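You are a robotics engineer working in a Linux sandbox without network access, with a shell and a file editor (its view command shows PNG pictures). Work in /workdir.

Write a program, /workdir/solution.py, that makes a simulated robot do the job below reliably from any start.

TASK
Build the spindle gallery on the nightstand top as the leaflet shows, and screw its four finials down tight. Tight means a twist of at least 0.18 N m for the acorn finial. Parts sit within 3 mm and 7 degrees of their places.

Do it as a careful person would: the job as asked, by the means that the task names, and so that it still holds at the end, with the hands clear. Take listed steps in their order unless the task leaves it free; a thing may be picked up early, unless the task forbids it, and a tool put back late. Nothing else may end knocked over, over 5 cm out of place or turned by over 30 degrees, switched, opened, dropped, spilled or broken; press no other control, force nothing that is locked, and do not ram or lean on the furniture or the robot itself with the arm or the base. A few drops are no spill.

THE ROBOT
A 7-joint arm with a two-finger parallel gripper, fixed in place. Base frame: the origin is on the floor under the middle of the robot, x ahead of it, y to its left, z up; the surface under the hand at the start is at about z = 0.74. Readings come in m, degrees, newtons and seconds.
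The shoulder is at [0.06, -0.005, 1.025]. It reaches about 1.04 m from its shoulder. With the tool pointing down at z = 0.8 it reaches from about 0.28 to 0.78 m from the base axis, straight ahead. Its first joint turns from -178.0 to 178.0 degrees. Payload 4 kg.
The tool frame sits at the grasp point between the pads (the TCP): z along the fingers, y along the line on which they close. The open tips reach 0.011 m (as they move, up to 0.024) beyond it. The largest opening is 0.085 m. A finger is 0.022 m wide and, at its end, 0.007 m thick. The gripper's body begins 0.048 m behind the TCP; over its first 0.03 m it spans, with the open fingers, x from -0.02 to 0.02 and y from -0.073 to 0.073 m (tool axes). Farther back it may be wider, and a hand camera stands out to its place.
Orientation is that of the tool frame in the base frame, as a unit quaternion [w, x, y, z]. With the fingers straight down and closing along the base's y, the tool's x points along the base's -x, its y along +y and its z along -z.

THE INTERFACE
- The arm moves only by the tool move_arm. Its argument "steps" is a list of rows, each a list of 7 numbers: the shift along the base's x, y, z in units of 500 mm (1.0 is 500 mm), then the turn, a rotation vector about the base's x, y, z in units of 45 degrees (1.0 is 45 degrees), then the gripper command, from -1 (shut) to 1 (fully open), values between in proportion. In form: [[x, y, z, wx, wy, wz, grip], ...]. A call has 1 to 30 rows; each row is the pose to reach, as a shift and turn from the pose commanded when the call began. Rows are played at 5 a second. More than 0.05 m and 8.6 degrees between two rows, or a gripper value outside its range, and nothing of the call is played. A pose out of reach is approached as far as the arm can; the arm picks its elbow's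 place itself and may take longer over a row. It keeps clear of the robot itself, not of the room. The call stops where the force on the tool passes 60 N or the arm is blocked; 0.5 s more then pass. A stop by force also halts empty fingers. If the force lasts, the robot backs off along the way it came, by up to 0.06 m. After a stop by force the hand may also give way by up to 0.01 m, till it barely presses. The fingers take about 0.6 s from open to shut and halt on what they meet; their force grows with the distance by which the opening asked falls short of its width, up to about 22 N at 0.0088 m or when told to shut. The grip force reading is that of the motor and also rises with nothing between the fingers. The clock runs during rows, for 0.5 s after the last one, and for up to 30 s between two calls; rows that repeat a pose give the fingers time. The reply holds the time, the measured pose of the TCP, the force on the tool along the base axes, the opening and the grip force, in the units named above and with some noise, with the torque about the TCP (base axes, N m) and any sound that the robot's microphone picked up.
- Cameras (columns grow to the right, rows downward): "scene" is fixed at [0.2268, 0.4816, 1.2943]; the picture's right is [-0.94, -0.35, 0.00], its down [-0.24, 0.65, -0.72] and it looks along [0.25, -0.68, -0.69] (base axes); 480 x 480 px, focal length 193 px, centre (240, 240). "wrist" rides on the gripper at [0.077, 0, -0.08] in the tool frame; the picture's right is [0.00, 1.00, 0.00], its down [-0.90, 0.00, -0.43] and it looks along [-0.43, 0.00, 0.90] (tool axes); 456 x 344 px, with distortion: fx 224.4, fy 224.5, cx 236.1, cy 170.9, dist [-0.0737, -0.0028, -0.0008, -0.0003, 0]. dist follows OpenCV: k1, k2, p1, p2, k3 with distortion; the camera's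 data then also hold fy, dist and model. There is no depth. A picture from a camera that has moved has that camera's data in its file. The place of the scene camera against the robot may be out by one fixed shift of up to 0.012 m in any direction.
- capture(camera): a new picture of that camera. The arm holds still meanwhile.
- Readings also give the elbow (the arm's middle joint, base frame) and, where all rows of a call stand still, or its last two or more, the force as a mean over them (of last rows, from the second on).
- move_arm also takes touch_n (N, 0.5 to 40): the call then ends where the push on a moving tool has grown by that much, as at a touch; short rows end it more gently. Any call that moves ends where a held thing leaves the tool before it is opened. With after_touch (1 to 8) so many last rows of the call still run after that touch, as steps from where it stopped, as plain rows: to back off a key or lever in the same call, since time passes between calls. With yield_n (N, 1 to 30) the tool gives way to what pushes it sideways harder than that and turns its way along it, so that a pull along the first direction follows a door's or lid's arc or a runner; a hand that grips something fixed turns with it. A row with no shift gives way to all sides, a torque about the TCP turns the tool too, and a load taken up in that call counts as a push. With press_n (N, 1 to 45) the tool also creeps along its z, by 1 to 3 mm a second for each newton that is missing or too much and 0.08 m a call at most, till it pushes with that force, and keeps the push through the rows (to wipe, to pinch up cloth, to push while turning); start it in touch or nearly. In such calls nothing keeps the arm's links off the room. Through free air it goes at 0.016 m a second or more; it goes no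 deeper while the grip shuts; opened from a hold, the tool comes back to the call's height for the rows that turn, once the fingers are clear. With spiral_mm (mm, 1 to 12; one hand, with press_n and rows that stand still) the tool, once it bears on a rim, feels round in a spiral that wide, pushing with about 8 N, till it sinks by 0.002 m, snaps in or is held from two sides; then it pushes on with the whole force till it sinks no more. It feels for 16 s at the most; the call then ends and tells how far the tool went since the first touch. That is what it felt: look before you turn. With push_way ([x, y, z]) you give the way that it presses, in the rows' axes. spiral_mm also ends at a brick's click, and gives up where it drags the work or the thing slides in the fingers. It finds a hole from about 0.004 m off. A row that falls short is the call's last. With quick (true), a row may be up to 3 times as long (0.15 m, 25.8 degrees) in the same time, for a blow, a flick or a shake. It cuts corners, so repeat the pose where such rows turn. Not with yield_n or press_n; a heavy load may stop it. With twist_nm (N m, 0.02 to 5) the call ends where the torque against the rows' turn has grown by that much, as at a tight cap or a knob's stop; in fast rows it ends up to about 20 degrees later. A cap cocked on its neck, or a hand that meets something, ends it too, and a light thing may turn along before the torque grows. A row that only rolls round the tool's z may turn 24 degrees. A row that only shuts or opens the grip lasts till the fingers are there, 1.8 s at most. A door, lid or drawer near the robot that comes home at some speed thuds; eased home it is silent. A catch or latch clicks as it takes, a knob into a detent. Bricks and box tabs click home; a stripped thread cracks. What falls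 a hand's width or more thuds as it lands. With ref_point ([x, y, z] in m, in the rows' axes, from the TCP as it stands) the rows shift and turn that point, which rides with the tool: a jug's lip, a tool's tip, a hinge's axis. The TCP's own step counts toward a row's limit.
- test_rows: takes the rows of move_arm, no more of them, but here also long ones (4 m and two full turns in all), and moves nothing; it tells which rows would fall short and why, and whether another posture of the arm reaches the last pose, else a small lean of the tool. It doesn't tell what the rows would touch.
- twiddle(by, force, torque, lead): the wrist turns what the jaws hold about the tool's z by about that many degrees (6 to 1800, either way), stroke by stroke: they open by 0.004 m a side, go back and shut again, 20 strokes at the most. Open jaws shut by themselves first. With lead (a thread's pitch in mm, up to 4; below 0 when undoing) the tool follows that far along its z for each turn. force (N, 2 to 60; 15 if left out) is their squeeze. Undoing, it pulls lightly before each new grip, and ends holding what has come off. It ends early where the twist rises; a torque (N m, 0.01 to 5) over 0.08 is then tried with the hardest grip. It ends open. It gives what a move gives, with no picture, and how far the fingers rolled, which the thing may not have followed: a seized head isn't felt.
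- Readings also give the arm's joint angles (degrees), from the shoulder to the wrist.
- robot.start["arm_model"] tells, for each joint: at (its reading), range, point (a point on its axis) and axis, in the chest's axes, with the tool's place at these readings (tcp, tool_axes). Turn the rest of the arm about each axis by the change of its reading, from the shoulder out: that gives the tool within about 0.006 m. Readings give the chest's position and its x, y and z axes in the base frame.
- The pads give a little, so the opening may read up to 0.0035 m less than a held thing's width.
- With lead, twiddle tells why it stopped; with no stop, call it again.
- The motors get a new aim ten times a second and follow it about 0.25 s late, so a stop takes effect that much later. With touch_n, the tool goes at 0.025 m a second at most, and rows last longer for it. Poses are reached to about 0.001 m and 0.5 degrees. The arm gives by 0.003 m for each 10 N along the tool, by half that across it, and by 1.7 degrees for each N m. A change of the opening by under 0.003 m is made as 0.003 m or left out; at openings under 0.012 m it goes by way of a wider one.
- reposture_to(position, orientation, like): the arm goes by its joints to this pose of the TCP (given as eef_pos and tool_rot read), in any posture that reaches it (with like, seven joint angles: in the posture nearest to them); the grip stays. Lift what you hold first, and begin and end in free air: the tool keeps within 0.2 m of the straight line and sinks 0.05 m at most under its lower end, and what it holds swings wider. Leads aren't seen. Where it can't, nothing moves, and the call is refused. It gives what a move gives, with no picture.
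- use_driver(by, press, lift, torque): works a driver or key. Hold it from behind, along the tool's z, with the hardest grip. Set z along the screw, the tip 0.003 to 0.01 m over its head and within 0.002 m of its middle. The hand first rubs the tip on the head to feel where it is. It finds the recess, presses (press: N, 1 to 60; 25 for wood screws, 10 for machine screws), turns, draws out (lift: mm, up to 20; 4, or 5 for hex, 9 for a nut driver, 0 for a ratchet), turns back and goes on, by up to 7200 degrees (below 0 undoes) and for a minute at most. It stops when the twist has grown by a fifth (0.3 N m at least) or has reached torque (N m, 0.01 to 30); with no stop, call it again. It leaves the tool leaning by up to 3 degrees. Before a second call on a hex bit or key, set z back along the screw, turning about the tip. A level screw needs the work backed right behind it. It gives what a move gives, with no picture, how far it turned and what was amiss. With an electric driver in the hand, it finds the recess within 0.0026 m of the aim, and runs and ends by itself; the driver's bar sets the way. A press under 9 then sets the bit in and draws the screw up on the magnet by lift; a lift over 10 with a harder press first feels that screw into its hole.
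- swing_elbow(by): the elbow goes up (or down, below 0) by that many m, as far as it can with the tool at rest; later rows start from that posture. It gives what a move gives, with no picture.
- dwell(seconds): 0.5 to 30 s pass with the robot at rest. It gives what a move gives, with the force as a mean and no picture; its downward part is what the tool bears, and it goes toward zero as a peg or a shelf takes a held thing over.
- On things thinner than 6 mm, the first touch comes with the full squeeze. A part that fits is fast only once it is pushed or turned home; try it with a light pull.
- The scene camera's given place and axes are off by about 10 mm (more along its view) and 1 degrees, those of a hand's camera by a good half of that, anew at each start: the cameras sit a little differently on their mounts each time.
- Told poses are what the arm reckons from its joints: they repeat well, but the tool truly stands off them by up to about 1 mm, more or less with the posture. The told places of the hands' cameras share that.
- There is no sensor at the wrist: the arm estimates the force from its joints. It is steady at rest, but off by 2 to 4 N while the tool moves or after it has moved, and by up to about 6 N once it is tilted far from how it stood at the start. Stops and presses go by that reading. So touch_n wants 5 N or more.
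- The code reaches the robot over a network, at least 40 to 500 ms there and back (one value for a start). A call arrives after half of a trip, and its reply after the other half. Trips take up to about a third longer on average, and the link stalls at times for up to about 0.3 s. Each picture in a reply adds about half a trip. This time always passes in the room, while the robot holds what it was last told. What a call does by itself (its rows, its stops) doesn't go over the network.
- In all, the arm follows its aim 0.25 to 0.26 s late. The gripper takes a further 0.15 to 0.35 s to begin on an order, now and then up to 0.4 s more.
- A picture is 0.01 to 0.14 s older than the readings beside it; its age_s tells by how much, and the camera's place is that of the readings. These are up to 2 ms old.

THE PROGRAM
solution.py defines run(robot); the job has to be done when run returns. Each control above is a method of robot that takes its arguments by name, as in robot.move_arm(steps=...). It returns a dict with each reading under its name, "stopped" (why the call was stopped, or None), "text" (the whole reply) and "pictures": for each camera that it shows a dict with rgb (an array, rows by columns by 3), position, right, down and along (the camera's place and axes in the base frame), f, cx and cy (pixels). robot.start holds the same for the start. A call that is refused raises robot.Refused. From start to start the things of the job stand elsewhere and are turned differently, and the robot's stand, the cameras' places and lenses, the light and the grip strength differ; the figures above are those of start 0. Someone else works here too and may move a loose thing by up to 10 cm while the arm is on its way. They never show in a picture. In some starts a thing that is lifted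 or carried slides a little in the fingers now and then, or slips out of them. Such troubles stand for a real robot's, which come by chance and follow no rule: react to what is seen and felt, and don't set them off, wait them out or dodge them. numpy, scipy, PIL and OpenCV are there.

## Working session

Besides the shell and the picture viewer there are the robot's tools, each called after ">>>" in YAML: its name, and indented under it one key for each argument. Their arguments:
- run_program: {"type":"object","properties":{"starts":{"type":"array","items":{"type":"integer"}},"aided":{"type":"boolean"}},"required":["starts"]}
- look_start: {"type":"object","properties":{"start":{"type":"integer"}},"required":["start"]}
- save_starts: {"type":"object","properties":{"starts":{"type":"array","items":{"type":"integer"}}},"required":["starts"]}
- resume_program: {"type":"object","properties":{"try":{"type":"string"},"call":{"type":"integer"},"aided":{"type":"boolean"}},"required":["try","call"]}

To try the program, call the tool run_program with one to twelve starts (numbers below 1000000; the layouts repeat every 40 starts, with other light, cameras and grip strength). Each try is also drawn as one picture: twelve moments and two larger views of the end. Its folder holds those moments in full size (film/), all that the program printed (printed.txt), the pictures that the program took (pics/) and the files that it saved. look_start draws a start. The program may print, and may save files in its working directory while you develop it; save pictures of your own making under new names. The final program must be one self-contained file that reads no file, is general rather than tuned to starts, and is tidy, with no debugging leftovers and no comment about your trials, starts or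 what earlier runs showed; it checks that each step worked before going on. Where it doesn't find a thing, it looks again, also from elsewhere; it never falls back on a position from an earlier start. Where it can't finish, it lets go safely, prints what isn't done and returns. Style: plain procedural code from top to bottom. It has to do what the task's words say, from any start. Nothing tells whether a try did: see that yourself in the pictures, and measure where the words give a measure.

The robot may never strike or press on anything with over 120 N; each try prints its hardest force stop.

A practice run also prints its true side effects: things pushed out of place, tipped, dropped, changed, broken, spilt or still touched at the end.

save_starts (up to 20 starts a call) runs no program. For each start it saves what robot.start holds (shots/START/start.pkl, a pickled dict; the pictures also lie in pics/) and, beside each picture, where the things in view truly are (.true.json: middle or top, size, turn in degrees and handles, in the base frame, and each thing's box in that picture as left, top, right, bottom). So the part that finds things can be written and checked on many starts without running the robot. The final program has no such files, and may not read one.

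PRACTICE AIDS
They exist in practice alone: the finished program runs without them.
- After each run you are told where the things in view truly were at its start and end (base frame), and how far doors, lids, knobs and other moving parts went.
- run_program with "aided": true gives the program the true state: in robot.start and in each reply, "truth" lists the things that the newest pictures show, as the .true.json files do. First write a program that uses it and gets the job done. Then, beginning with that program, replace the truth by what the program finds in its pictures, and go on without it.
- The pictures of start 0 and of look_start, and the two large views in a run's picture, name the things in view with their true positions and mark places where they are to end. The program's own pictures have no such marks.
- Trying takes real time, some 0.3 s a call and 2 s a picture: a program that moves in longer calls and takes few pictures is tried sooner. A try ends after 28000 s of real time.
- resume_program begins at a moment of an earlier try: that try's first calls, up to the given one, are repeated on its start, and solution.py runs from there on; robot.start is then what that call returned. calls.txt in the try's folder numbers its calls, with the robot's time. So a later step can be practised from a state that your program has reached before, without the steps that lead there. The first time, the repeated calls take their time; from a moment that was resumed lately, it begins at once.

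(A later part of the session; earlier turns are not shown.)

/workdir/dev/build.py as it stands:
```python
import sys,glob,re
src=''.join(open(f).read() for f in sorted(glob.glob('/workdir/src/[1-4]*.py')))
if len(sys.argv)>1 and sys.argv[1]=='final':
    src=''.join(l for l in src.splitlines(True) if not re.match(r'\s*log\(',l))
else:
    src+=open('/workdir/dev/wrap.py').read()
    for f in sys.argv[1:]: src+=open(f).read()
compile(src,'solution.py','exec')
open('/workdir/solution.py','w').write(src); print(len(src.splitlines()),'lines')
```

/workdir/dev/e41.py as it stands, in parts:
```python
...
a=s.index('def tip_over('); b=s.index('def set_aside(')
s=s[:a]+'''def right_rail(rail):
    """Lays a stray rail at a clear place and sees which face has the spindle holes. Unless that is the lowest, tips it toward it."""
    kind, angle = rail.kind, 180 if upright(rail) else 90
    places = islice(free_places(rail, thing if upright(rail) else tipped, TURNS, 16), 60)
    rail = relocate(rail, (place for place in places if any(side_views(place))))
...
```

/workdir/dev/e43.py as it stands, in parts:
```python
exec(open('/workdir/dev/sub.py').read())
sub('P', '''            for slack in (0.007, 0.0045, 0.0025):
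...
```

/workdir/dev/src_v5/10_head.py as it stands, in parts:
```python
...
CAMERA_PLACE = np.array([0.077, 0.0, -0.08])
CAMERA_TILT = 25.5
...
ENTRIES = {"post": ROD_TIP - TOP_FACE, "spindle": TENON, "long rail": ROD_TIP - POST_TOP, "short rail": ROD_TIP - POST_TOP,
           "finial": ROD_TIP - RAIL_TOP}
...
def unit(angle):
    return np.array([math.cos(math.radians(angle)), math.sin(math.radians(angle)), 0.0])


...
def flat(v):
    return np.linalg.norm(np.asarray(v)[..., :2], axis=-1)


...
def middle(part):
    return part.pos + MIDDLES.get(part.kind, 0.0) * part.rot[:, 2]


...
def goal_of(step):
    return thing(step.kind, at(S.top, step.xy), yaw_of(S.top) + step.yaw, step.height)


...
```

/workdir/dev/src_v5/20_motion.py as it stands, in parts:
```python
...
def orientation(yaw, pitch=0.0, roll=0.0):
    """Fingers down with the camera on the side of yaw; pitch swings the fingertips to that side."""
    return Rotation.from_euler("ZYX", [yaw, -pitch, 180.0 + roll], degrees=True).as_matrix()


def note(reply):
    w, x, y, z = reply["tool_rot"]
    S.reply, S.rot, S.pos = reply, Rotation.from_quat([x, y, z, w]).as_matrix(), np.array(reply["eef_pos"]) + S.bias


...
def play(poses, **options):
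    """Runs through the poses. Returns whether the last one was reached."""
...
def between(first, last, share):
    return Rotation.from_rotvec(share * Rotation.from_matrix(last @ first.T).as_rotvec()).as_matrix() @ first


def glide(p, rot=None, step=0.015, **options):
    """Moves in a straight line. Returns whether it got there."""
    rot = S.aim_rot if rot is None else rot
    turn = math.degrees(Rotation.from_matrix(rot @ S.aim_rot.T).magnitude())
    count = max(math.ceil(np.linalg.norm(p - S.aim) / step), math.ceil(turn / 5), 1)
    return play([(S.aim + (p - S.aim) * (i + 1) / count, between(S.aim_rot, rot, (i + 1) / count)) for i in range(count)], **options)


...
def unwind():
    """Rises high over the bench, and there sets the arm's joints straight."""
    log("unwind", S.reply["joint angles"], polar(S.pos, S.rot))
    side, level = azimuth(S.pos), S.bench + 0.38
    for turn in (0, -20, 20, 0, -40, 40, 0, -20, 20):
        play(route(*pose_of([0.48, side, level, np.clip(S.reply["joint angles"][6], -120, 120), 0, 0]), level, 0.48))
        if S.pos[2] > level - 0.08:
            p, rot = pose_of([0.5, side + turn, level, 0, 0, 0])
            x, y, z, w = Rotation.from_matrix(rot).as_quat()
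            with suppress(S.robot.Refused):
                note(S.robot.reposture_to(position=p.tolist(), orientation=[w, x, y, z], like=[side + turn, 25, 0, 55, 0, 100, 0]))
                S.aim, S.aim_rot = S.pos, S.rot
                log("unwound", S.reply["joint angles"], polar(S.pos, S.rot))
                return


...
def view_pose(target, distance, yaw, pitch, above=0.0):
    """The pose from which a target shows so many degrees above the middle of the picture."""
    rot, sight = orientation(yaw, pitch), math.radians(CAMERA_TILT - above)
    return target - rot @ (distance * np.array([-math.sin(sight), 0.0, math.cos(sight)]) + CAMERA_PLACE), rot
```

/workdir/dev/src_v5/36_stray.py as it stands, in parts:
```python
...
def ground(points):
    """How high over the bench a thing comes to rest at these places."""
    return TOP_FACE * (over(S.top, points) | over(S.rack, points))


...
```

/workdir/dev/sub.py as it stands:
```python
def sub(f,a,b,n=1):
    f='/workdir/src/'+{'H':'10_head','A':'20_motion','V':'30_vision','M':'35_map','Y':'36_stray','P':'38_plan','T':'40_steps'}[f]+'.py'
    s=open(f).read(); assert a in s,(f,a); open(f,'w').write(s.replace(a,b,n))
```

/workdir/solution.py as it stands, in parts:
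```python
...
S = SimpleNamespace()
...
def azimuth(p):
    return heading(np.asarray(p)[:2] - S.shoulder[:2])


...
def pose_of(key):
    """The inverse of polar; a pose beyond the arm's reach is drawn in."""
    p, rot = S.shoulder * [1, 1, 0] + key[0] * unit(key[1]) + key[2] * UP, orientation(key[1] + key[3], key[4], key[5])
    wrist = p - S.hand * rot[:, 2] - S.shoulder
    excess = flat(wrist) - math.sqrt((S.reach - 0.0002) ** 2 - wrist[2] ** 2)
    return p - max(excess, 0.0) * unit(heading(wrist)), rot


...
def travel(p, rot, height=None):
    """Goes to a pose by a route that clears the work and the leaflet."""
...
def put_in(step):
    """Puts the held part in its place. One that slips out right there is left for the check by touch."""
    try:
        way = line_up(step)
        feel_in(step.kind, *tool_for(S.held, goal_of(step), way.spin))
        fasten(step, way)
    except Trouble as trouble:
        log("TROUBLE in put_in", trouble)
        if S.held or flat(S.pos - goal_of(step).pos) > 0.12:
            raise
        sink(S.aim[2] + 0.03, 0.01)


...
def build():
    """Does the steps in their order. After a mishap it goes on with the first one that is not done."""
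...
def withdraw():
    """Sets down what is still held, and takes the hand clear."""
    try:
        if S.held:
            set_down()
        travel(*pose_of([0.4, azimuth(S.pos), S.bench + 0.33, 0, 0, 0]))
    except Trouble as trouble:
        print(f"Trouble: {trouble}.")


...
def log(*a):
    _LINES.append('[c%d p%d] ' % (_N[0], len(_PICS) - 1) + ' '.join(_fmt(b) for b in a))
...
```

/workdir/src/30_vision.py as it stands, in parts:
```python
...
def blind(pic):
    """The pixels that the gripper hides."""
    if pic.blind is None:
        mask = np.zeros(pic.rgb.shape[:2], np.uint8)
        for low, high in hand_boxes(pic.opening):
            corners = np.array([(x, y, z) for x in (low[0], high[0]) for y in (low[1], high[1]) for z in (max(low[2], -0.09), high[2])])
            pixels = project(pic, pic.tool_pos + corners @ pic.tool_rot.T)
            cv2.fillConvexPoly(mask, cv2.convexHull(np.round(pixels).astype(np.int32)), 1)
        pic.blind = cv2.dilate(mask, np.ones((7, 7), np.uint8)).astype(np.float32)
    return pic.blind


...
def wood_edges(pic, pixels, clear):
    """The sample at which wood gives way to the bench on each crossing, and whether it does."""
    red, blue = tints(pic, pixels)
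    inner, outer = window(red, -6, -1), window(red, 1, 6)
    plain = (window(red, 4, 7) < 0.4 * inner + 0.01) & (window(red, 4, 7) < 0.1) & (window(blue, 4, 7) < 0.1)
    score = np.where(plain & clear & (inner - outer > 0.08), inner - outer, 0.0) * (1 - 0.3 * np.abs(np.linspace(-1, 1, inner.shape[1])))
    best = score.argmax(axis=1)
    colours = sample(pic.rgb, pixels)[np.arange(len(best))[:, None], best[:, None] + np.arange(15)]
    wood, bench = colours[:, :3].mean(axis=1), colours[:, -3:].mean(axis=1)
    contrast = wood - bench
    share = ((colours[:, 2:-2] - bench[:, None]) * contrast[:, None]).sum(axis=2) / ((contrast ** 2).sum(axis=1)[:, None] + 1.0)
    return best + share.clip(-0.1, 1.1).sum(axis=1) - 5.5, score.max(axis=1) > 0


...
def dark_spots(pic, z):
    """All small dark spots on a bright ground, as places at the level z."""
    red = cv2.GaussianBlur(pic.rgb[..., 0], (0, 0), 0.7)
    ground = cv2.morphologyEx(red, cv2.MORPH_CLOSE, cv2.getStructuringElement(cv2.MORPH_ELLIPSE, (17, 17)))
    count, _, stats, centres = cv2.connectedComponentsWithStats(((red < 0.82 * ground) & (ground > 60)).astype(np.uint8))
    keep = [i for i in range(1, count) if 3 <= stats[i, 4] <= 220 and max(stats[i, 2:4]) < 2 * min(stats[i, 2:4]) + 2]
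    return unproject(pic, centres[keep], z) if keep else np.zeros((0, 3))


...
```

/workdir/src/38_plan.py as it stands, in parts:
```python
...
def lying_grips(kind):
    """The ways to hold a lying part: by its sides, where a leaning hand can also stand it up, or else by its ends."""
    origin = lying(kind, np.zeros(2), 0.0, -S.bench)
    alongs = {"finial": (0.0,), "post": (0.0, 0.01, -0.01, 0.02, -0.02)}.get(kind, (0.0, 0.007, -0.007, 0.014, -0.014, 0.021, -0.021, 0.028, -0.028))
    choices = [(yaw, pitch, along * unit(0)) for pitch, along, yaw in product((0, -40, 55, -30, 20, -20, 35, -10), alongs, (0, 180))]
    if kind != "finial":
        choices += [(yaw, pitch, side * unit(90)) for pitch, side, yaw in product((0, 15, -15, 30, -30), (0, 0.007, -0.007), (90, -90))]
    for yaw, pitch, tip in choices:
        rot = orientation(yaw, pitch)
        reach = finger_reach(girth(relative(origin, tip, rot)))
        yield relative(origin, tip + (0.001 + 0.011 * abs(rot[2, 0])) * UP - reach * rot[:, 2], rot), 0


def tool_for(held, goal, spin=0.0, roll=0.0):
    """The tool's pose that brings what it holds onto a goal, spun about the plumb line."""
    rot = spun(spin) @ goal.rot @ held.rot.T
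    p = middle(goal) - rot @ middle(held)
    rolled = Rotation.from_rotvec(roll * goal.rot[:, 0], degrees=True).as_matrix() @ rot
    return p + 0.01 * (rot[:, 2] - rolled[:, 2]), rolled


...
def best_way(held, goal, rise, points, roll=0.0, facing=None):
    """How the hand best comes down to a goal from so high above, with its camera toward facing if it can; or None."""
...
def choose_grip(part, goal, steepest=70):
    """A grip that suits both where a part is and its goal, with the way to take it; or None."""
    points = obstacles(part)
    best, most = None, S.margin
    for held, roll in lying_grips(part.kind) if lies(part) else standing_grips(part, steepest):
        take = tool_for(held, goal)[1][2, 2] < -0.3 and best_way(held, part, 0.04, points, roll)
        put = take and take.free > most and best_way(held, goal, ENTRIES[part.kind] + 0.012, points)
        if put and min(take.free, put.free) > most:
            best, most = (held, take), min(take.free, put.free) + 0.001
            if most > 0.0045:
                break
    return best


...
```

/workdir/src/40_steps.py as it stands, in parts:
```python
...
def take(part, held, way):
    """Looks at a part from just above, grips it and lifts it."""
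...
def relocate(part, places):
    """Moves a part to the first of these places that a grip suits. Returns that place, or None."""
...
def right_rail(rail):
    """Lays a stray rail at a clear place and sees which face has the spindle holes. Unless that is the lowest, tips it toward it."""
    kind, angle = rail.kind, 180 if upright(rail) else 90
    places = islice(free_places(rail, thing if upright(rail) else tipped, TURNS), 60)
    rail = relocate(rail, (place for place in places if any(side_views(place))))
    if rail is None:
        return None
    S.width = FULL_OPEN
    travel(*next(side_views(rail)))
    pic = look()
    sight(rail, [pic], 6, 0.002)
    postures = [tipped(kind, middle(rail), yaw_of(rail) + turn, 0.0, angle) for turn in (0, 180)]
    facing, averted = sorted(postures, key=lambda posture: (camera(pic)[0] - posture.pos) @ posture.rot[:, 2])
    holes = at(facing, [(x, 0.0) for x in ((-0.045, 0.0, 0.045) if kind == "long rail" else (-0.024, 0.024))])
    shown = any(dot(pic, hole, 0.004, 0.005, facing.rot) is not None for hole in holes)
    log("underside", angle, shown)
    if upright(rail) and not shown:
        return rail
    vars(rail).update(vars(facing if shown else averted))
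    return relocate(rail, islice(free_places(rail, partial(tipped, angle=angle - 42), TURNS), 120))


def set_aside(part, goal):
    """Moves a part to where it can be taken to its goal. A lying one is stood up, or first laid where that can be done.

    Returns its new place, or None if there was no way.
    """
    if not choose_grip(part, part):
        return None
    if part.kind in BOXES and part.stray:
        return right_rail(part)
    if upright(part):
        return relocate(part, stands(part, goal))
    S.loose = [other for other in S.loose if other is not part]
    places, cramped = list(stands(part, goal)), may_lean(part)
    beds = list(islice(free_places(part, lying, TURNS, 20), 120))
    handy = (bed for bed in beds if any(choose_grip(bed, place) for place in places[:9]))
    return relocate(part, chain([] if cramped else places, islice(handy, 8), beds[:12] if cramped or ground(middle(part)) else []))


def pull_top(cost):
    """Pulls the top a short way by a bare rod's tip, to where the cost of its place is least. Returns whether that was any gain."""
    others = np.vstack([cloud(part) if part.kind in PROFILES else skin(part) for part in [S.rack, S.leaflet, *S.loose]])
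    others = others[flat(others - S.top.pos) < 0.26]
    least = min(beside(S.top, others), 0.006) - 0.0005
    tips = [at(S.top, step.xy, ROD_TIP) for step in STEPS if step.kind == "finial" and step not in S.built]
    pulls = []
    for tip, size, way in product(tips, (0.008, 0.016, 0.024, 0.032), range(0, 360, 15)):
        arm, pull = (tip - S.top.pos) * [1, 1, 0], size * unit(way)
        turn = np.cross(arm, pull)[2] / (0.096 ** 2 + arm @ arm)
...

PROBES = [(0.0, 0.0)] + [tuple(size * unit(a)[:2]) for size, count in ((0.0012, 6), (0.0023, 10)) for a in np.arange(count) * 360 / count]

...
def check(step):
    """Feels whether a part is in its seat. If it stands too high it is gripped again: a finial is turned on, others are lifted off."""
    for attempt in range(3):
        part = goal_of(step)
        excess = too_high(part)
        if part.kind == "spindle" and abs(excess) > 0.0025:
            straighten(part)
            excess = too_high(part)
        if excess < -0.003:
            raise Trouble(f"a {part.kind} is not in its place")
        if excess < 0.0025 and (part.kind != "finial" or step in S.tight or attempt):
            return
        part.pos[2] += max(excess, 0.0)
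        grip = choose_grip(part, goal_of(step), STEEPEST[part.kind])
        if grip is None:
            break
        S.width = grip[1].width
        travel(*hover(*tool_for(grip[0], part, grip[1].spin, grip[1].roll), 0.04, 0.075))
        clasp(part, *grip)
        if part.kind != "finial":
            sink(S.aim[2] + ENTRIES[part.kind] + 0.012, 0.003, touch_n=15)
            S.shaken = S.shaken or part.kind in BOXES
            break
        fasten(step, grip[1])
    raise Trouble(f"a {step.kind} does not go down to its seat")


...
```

View /workdir/runs/046_start27/film.png

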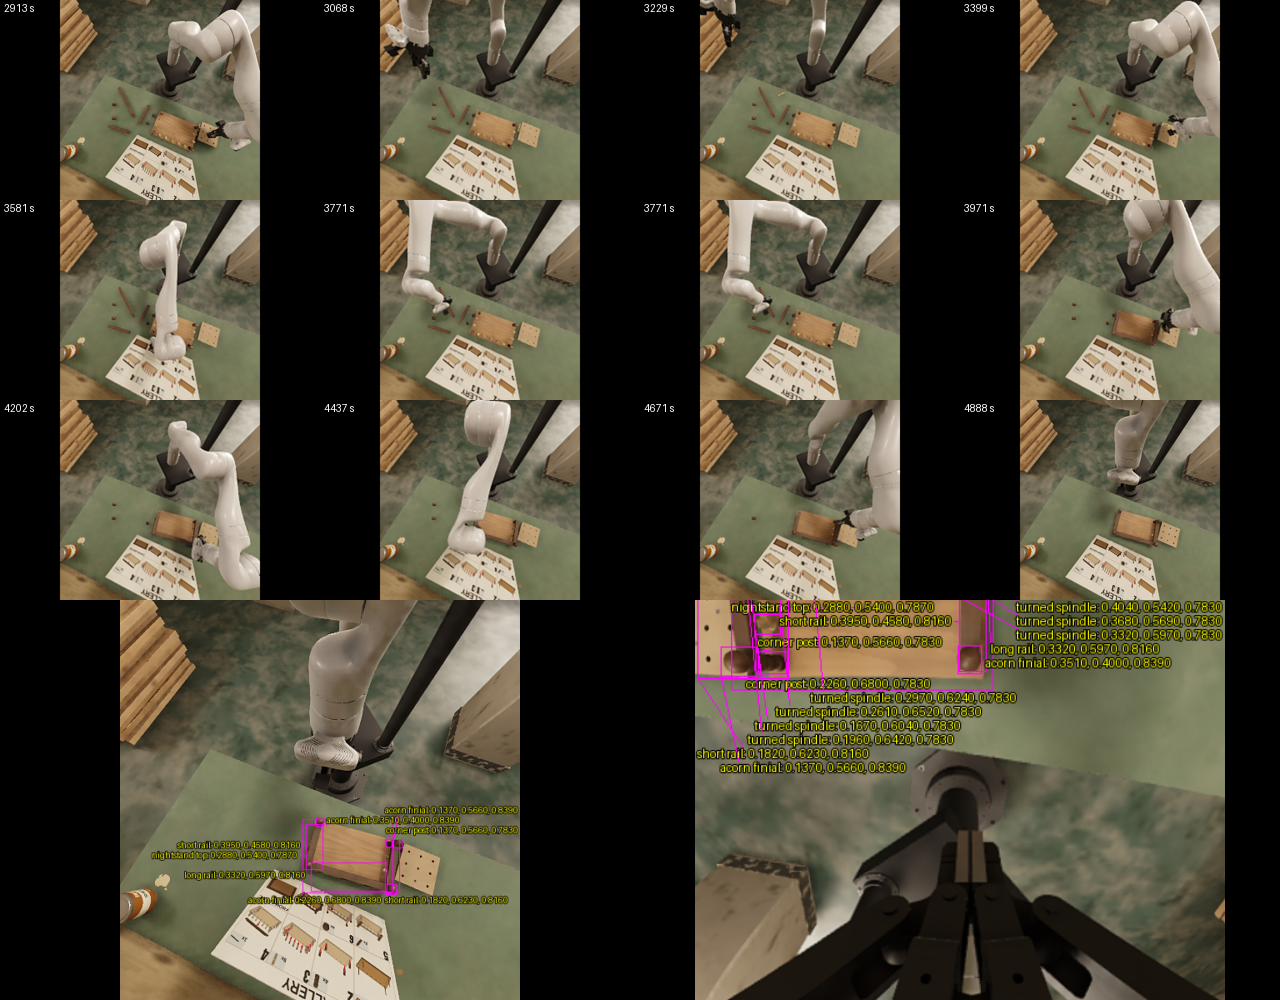

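```bash
cd /workdir && python3 - <<'E'
exec(open('/workdir/dev/sub.py').read())
sub('T',"""        except Trouble as trouble:
            log("TROUBLE", trouble)
""","""        except Exception as trouble:
            log("TROUBLE", trouble, "" if isinstance(trouble, Trouble) else traceback.format_exc())
""")
sub('T',"""        travel(*pose_of([0.4, azimuth(S.pos), S.bench + 0.33, 0, 0, 0]))
    except Trouble as trouble:
""","""        travel(*pose_of([0.4, azimuth(S.pos), S.bench + 0.33, 0, 0, 0]))
    except Exception as trouble:
""")
sub('T',"""        build()
    except Trouble as trouble:
""","""        build()
    except Exception as trouble:
        log("STOPPED", traceback.format_exc())
""")
E
cat > dev/lint.py <<'E'
import ast,sys,builtins,symtable
src=open('/workdir/solution.py').read(); t=ast.parse(src)
names=[n.id for n in ast.walk(t) if isinstance(n,ast.Name) and isinstance(n.ctx,ast.Load)]
top=[]
for n in t.body:
    if isinstance(n,(ast.FunctionDef,ast.ClassDef)): top.append(n.name)
    elif isinstance(n,ast.Assign): top+=[m.id for x in n.targets for m in ast.walk(x) if isinstance(m,ast.Name)]
    elif isinstance(n,(ast.Import,ast.ImportFrom)): top+=[a.asname or a.name for a in n.names]
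print('unused top',[n for n in top if n not in names])
print('dups',[n for n in set(top) if top.count(n)>1])
for f in t.body:
    if isinstance(f,ast.FunctionDef):
        st={n.id for n in ast.walk(f) if isinstance(n,ast.Name) and isinstance(n.ctx,ast.Store)}|{a.arg for n in ast.walk(f) if isinstance(n,ast.arguments) for a in n.args+([n.kwarg] if n.kwarg else [])}|{n.name for n in ast.walk(f) if isinstance(n,ast.ExceptHandler) and n.name}|{n.name for n in ast.walk(f) if isinstance(n,ast.FunctionDef) and n is not f}
        ld={n.id for n in ast.walk(f) if isinstance(n,ast.Name) and isinstance(n.ctx,ast.Load)}
        un=st-ld-{'_'}; sh=st&set(top); und=ld-st-set(top)-set(dir(builtins))
        if un or sh or und: print(f.name,'unused',un,'shadow',sh,'undefined',und)
at=[(n.attr,type(n.ctx).__name__) for n in ast.walk(t) if isinstance(n,ast.Attribute) and isinstance(n.value,ast.Name) and n.value.id=='S']
print('S only stored',{a for a,c in at if c=='Store'}-{a for a,c in at if c=='Load'})
for i,l in enumerate(src.splitlines(),1):
    if len(l)>int(sys.argv[1]): print(i,len(l),l.strip()[:60])
E
python3 dev/build.py final; python3 dev/lint.py 130
```

```text
1636 lines
unused top ['run']
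dups []
view_pose unused set() shadow {'sight'} undefined set()
dark_spots unused set() shadow {'ground'} undefined set()
choose_grip unused set() shadow {'take'} undefined set()
put_in unused {'trouble'} shadow set() undefined set()
S only stored set()
295 133 return play([(S.aim + (p - S.aim) * (i + 1) / count, between
353 131 note(S.robot.reposture_to(position=p.tolist(), orientation=[
465 136 corners = np.array([(x, y, z) for x in (low[0], high[0]) for
507 137 score = np.where(plain & clear & (inner - outer > 0.08), inn
937 149 alongs = {"finial": (0.0,), "post": (0.0, 0.01, -0.01, 0.02,
938 133 choices = [(yaw, pitch, along * unit(0)) for pitch, along, y
940 136 choices += [(yaw, pitch, side * unit(90)) for pitch, side, y
1322 133 """Lays a stray rail at a clear place and sees which face ha
1357 131 return relocate(part, chain([] if cramped else places, islic
1361 132 """Pulls the top a short way by a bare rod's tip, to where t
1436 138 PROBES = [(0.0, 0.0)] + [tuple(size * unit(a)[:2]) for size,
1550 135 """Feels whether a part is in its seat. If it stands too hig
```

```bash
cd /workdir && python3 - <<'E'
exec(open('/workdir/dev/sub.py').read())
sub('A',"""    rot, sight = orientation(yaw, pitch), math.radians(CAMERA_TILT - above)
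    return target - rot @ (distance * np.array([-math.sin(sight), 0.0, math.cos(sight)]) + CAMERA_PLACE), rot""",
"""    rot, lean = orientation(yaw, pitch), math.radians(CAMERA_TILT - above)
    return target - rot @ (distance * np.array([-math.sin(lean), 0.0, math.cos(lean)]) + CAMERA_PLACE), rot""")
sub('V',"    ground = cv2.morphologyEx(red,","    around = cv2.morphologyEx(red,")
sub('V',"((red < 0.82 * ground) & (ground > 60))","((red < 0.82 * around) & (around > 60))")
sub('P',"""        take = tool_for(held, goal)[1][2, 2] < -0.3 and best_way(held, part, 0.04, points, roll)
        put = take and take.free > most and best_way(held, goal, ENTRIES[part.kind] + 0.012, points)
        if put and min(take.free, put.free) > most:
            best, most = (held, take), min(take.free, put.free) + 0.001""",
"""        pick = tool_for(held, goal)[1][2, 2] < -0.3 and best_way(held, part, 0.04, points, roll)
        put = pick and pick.free > most and best_way(held, goal, ENTRIES[part.kind] + 0.012, points)
        if put and min(pick.free, put.free) > most:
            best, most = (held, pick), min(pick.free, put.free) + 0.001""")
sub('T',"""    except Trouble as trouble:
        log("TROUBLE in put_in", trouble)
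        if S.held or flat(S.pos - goal_of(step).pos) > 0.12:
            raise
""","""    except Trouble as trouble:
        log("TROUBLE in put_in", trouble)
        if S.held or flat(S.pos - goal_of(step).pos) > 0.12:
            raise
        print(f"Trouble: {trouble}.")
""")
sub('A',"""    return play([(S.aim + (p - S.aim) * (i + 1) / count, between(S.aim_rot, rot, (i + 1) / count)) for i in range(count)], **options)""",
"""    shares = np.arange(1, count + 1) / count
    return play([(S.aim + share * (p - S.aim), between(S.aim_rot, rot, share)) for share in shares], **options)""")
sub('A',"""            with suppress(S.robot.Refused):
                note(S.robot.reposture_to(position=p.tolist(), orientation=[w, x, y, z], like=[side + turn, 25, 0, 55, 0, 100, 0]))""",
"""            straight = [side + turn, 25, 0, 55, 0, 100, 0]
            with suppress(S.robot.Refused):
                note(S.robot.reposture_to(position=p.tolist(), orientation=[w, x, y, z], like=straight))""")
sub('V',"""            corners = np.array([(x, y, z) for x in (low[0], high[0]) for y in (low[1], high[1]) for z in (max(low[2], -0.09), high[2])])""",
"""            corners = np.array(list(product((low[0], high[0]), (low[1], high[1]), (max(low[2], -0.09), high[2]))))""")
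sub('V',"""    score = np.where(plain & clear & (inner - outer > 0.08), inner - outer, 0.0) * (1 - 0.3 * np.abs(np.linspace(-1, 1, inner.shape[1])))
""","""    nearness = 1 - 0.3 * np.abs(np.linspace(-1, 1, inner.shape[1]))
    score = np.where(plain & clear & (inner - outer > 0.08), inner - outer, 0.0) * nearness
""")
sub('P',"""    alongs = {"finial": (0.0,), "post": (0.0, 0.01, -0.01, 0.02, -0.02)}.get(kind, (0.0, 0.007, -0.007, 0.014, -0.014, 0.021, -0.021, 0.028, -0.028))
    choices = [(yaw, pitch, along * unit(0)) for pitch, along, yaw in product((0, -40, 55, -30, 20, -20, 35, -10), alongs, (0, 180))]
    if kind != "finial":
        choices += [(yaw, pitch, side * unit(90)) for pitch, side, yaw in product((0, 15, -15, 30, -30), (0, 0.007, -0.007), (90, -90))]
""","""    spacing, count = {"finial": (0.0, 0), "post": (0.01, 2), "spindle": (0.007, 4)}[kind]
    alongs = sorted(spacing * np.arange(count, -count - 1, -1), key=abs)
    by_sides = product((0, -40, 55, -30, 20, -20, 35, -10), alongs, (0, 180))
    by_ends = product((0, 15, -15, 30, -30), (0, 0.007, -0.007), (90, -90)) if kind != "finial" else ()
    choices = [(yaw, pitch, along * unit(0)) for pitch, along, yaw in by_sides]
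    choices += [(yaw, pitch, side * unit(90)) for pitch, side, yaw in by_ends]
""")
sub('T','''    """Lays a stray rail at a clear place and sees which face has the spindle holes. Unless that is the lowest, tips it toward it."""''',
'''    """Lays a stray rail at a clear place, and looks for the face with the spindle holes.

    Unless the rail lies on that face, it is tipped a quarter turn toward it. Returns its new place, or None.
    """''')
sub('T',"""    return relocate(part, chain([] if cramped else places, islice(handy, 8), beds[:12] if cramped or ground(middle(part)) else []))""",
"""    spare = beds[:12] if cramped or ground(middle(part)) else []
    return relocate(part, chain([] if cramped else places, islice(handy, 8), spare))""")
sub('T','''    """Pulls the top a short way by a bare rod's tip, to where the cost of its place is least. Returns whether that was any gain."""''',
'''    """Pulls the top a short way by a bare rod's tip, to where the cost of its place is least. Returns whether it did."""''')
sub('T',"""PROBES = [(0.0, 0.0)] + [tuple(size * unit(a)[:2]) for size, count in ((0.0012, 6), (0.0023, 10)) for a in np.arange(count) * 360 / count]""",
"""PROBES = [(0.0, 0.0)] + [size * unit(a)[:2] for size, apart in ((0.0012, 60), (0.0023, 36)) for a in range(0, 360, apart)]""")
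sub('T','''    """Feels whether a part is in its seat. If it stands too high it is gripped again: a finial is turned on, others are lifted off."""''',
'''    """Feels whether a part is in its seat. One that stands too high is gripped again, and screwed on or else lifted off."""''')
E
python3 dev/build.py final; python3 dev/lint.py 130; python3 dev/build.py
```

```text
1646 lines
unused top ['run']
dups []
S only stored set()
1726 lines
```

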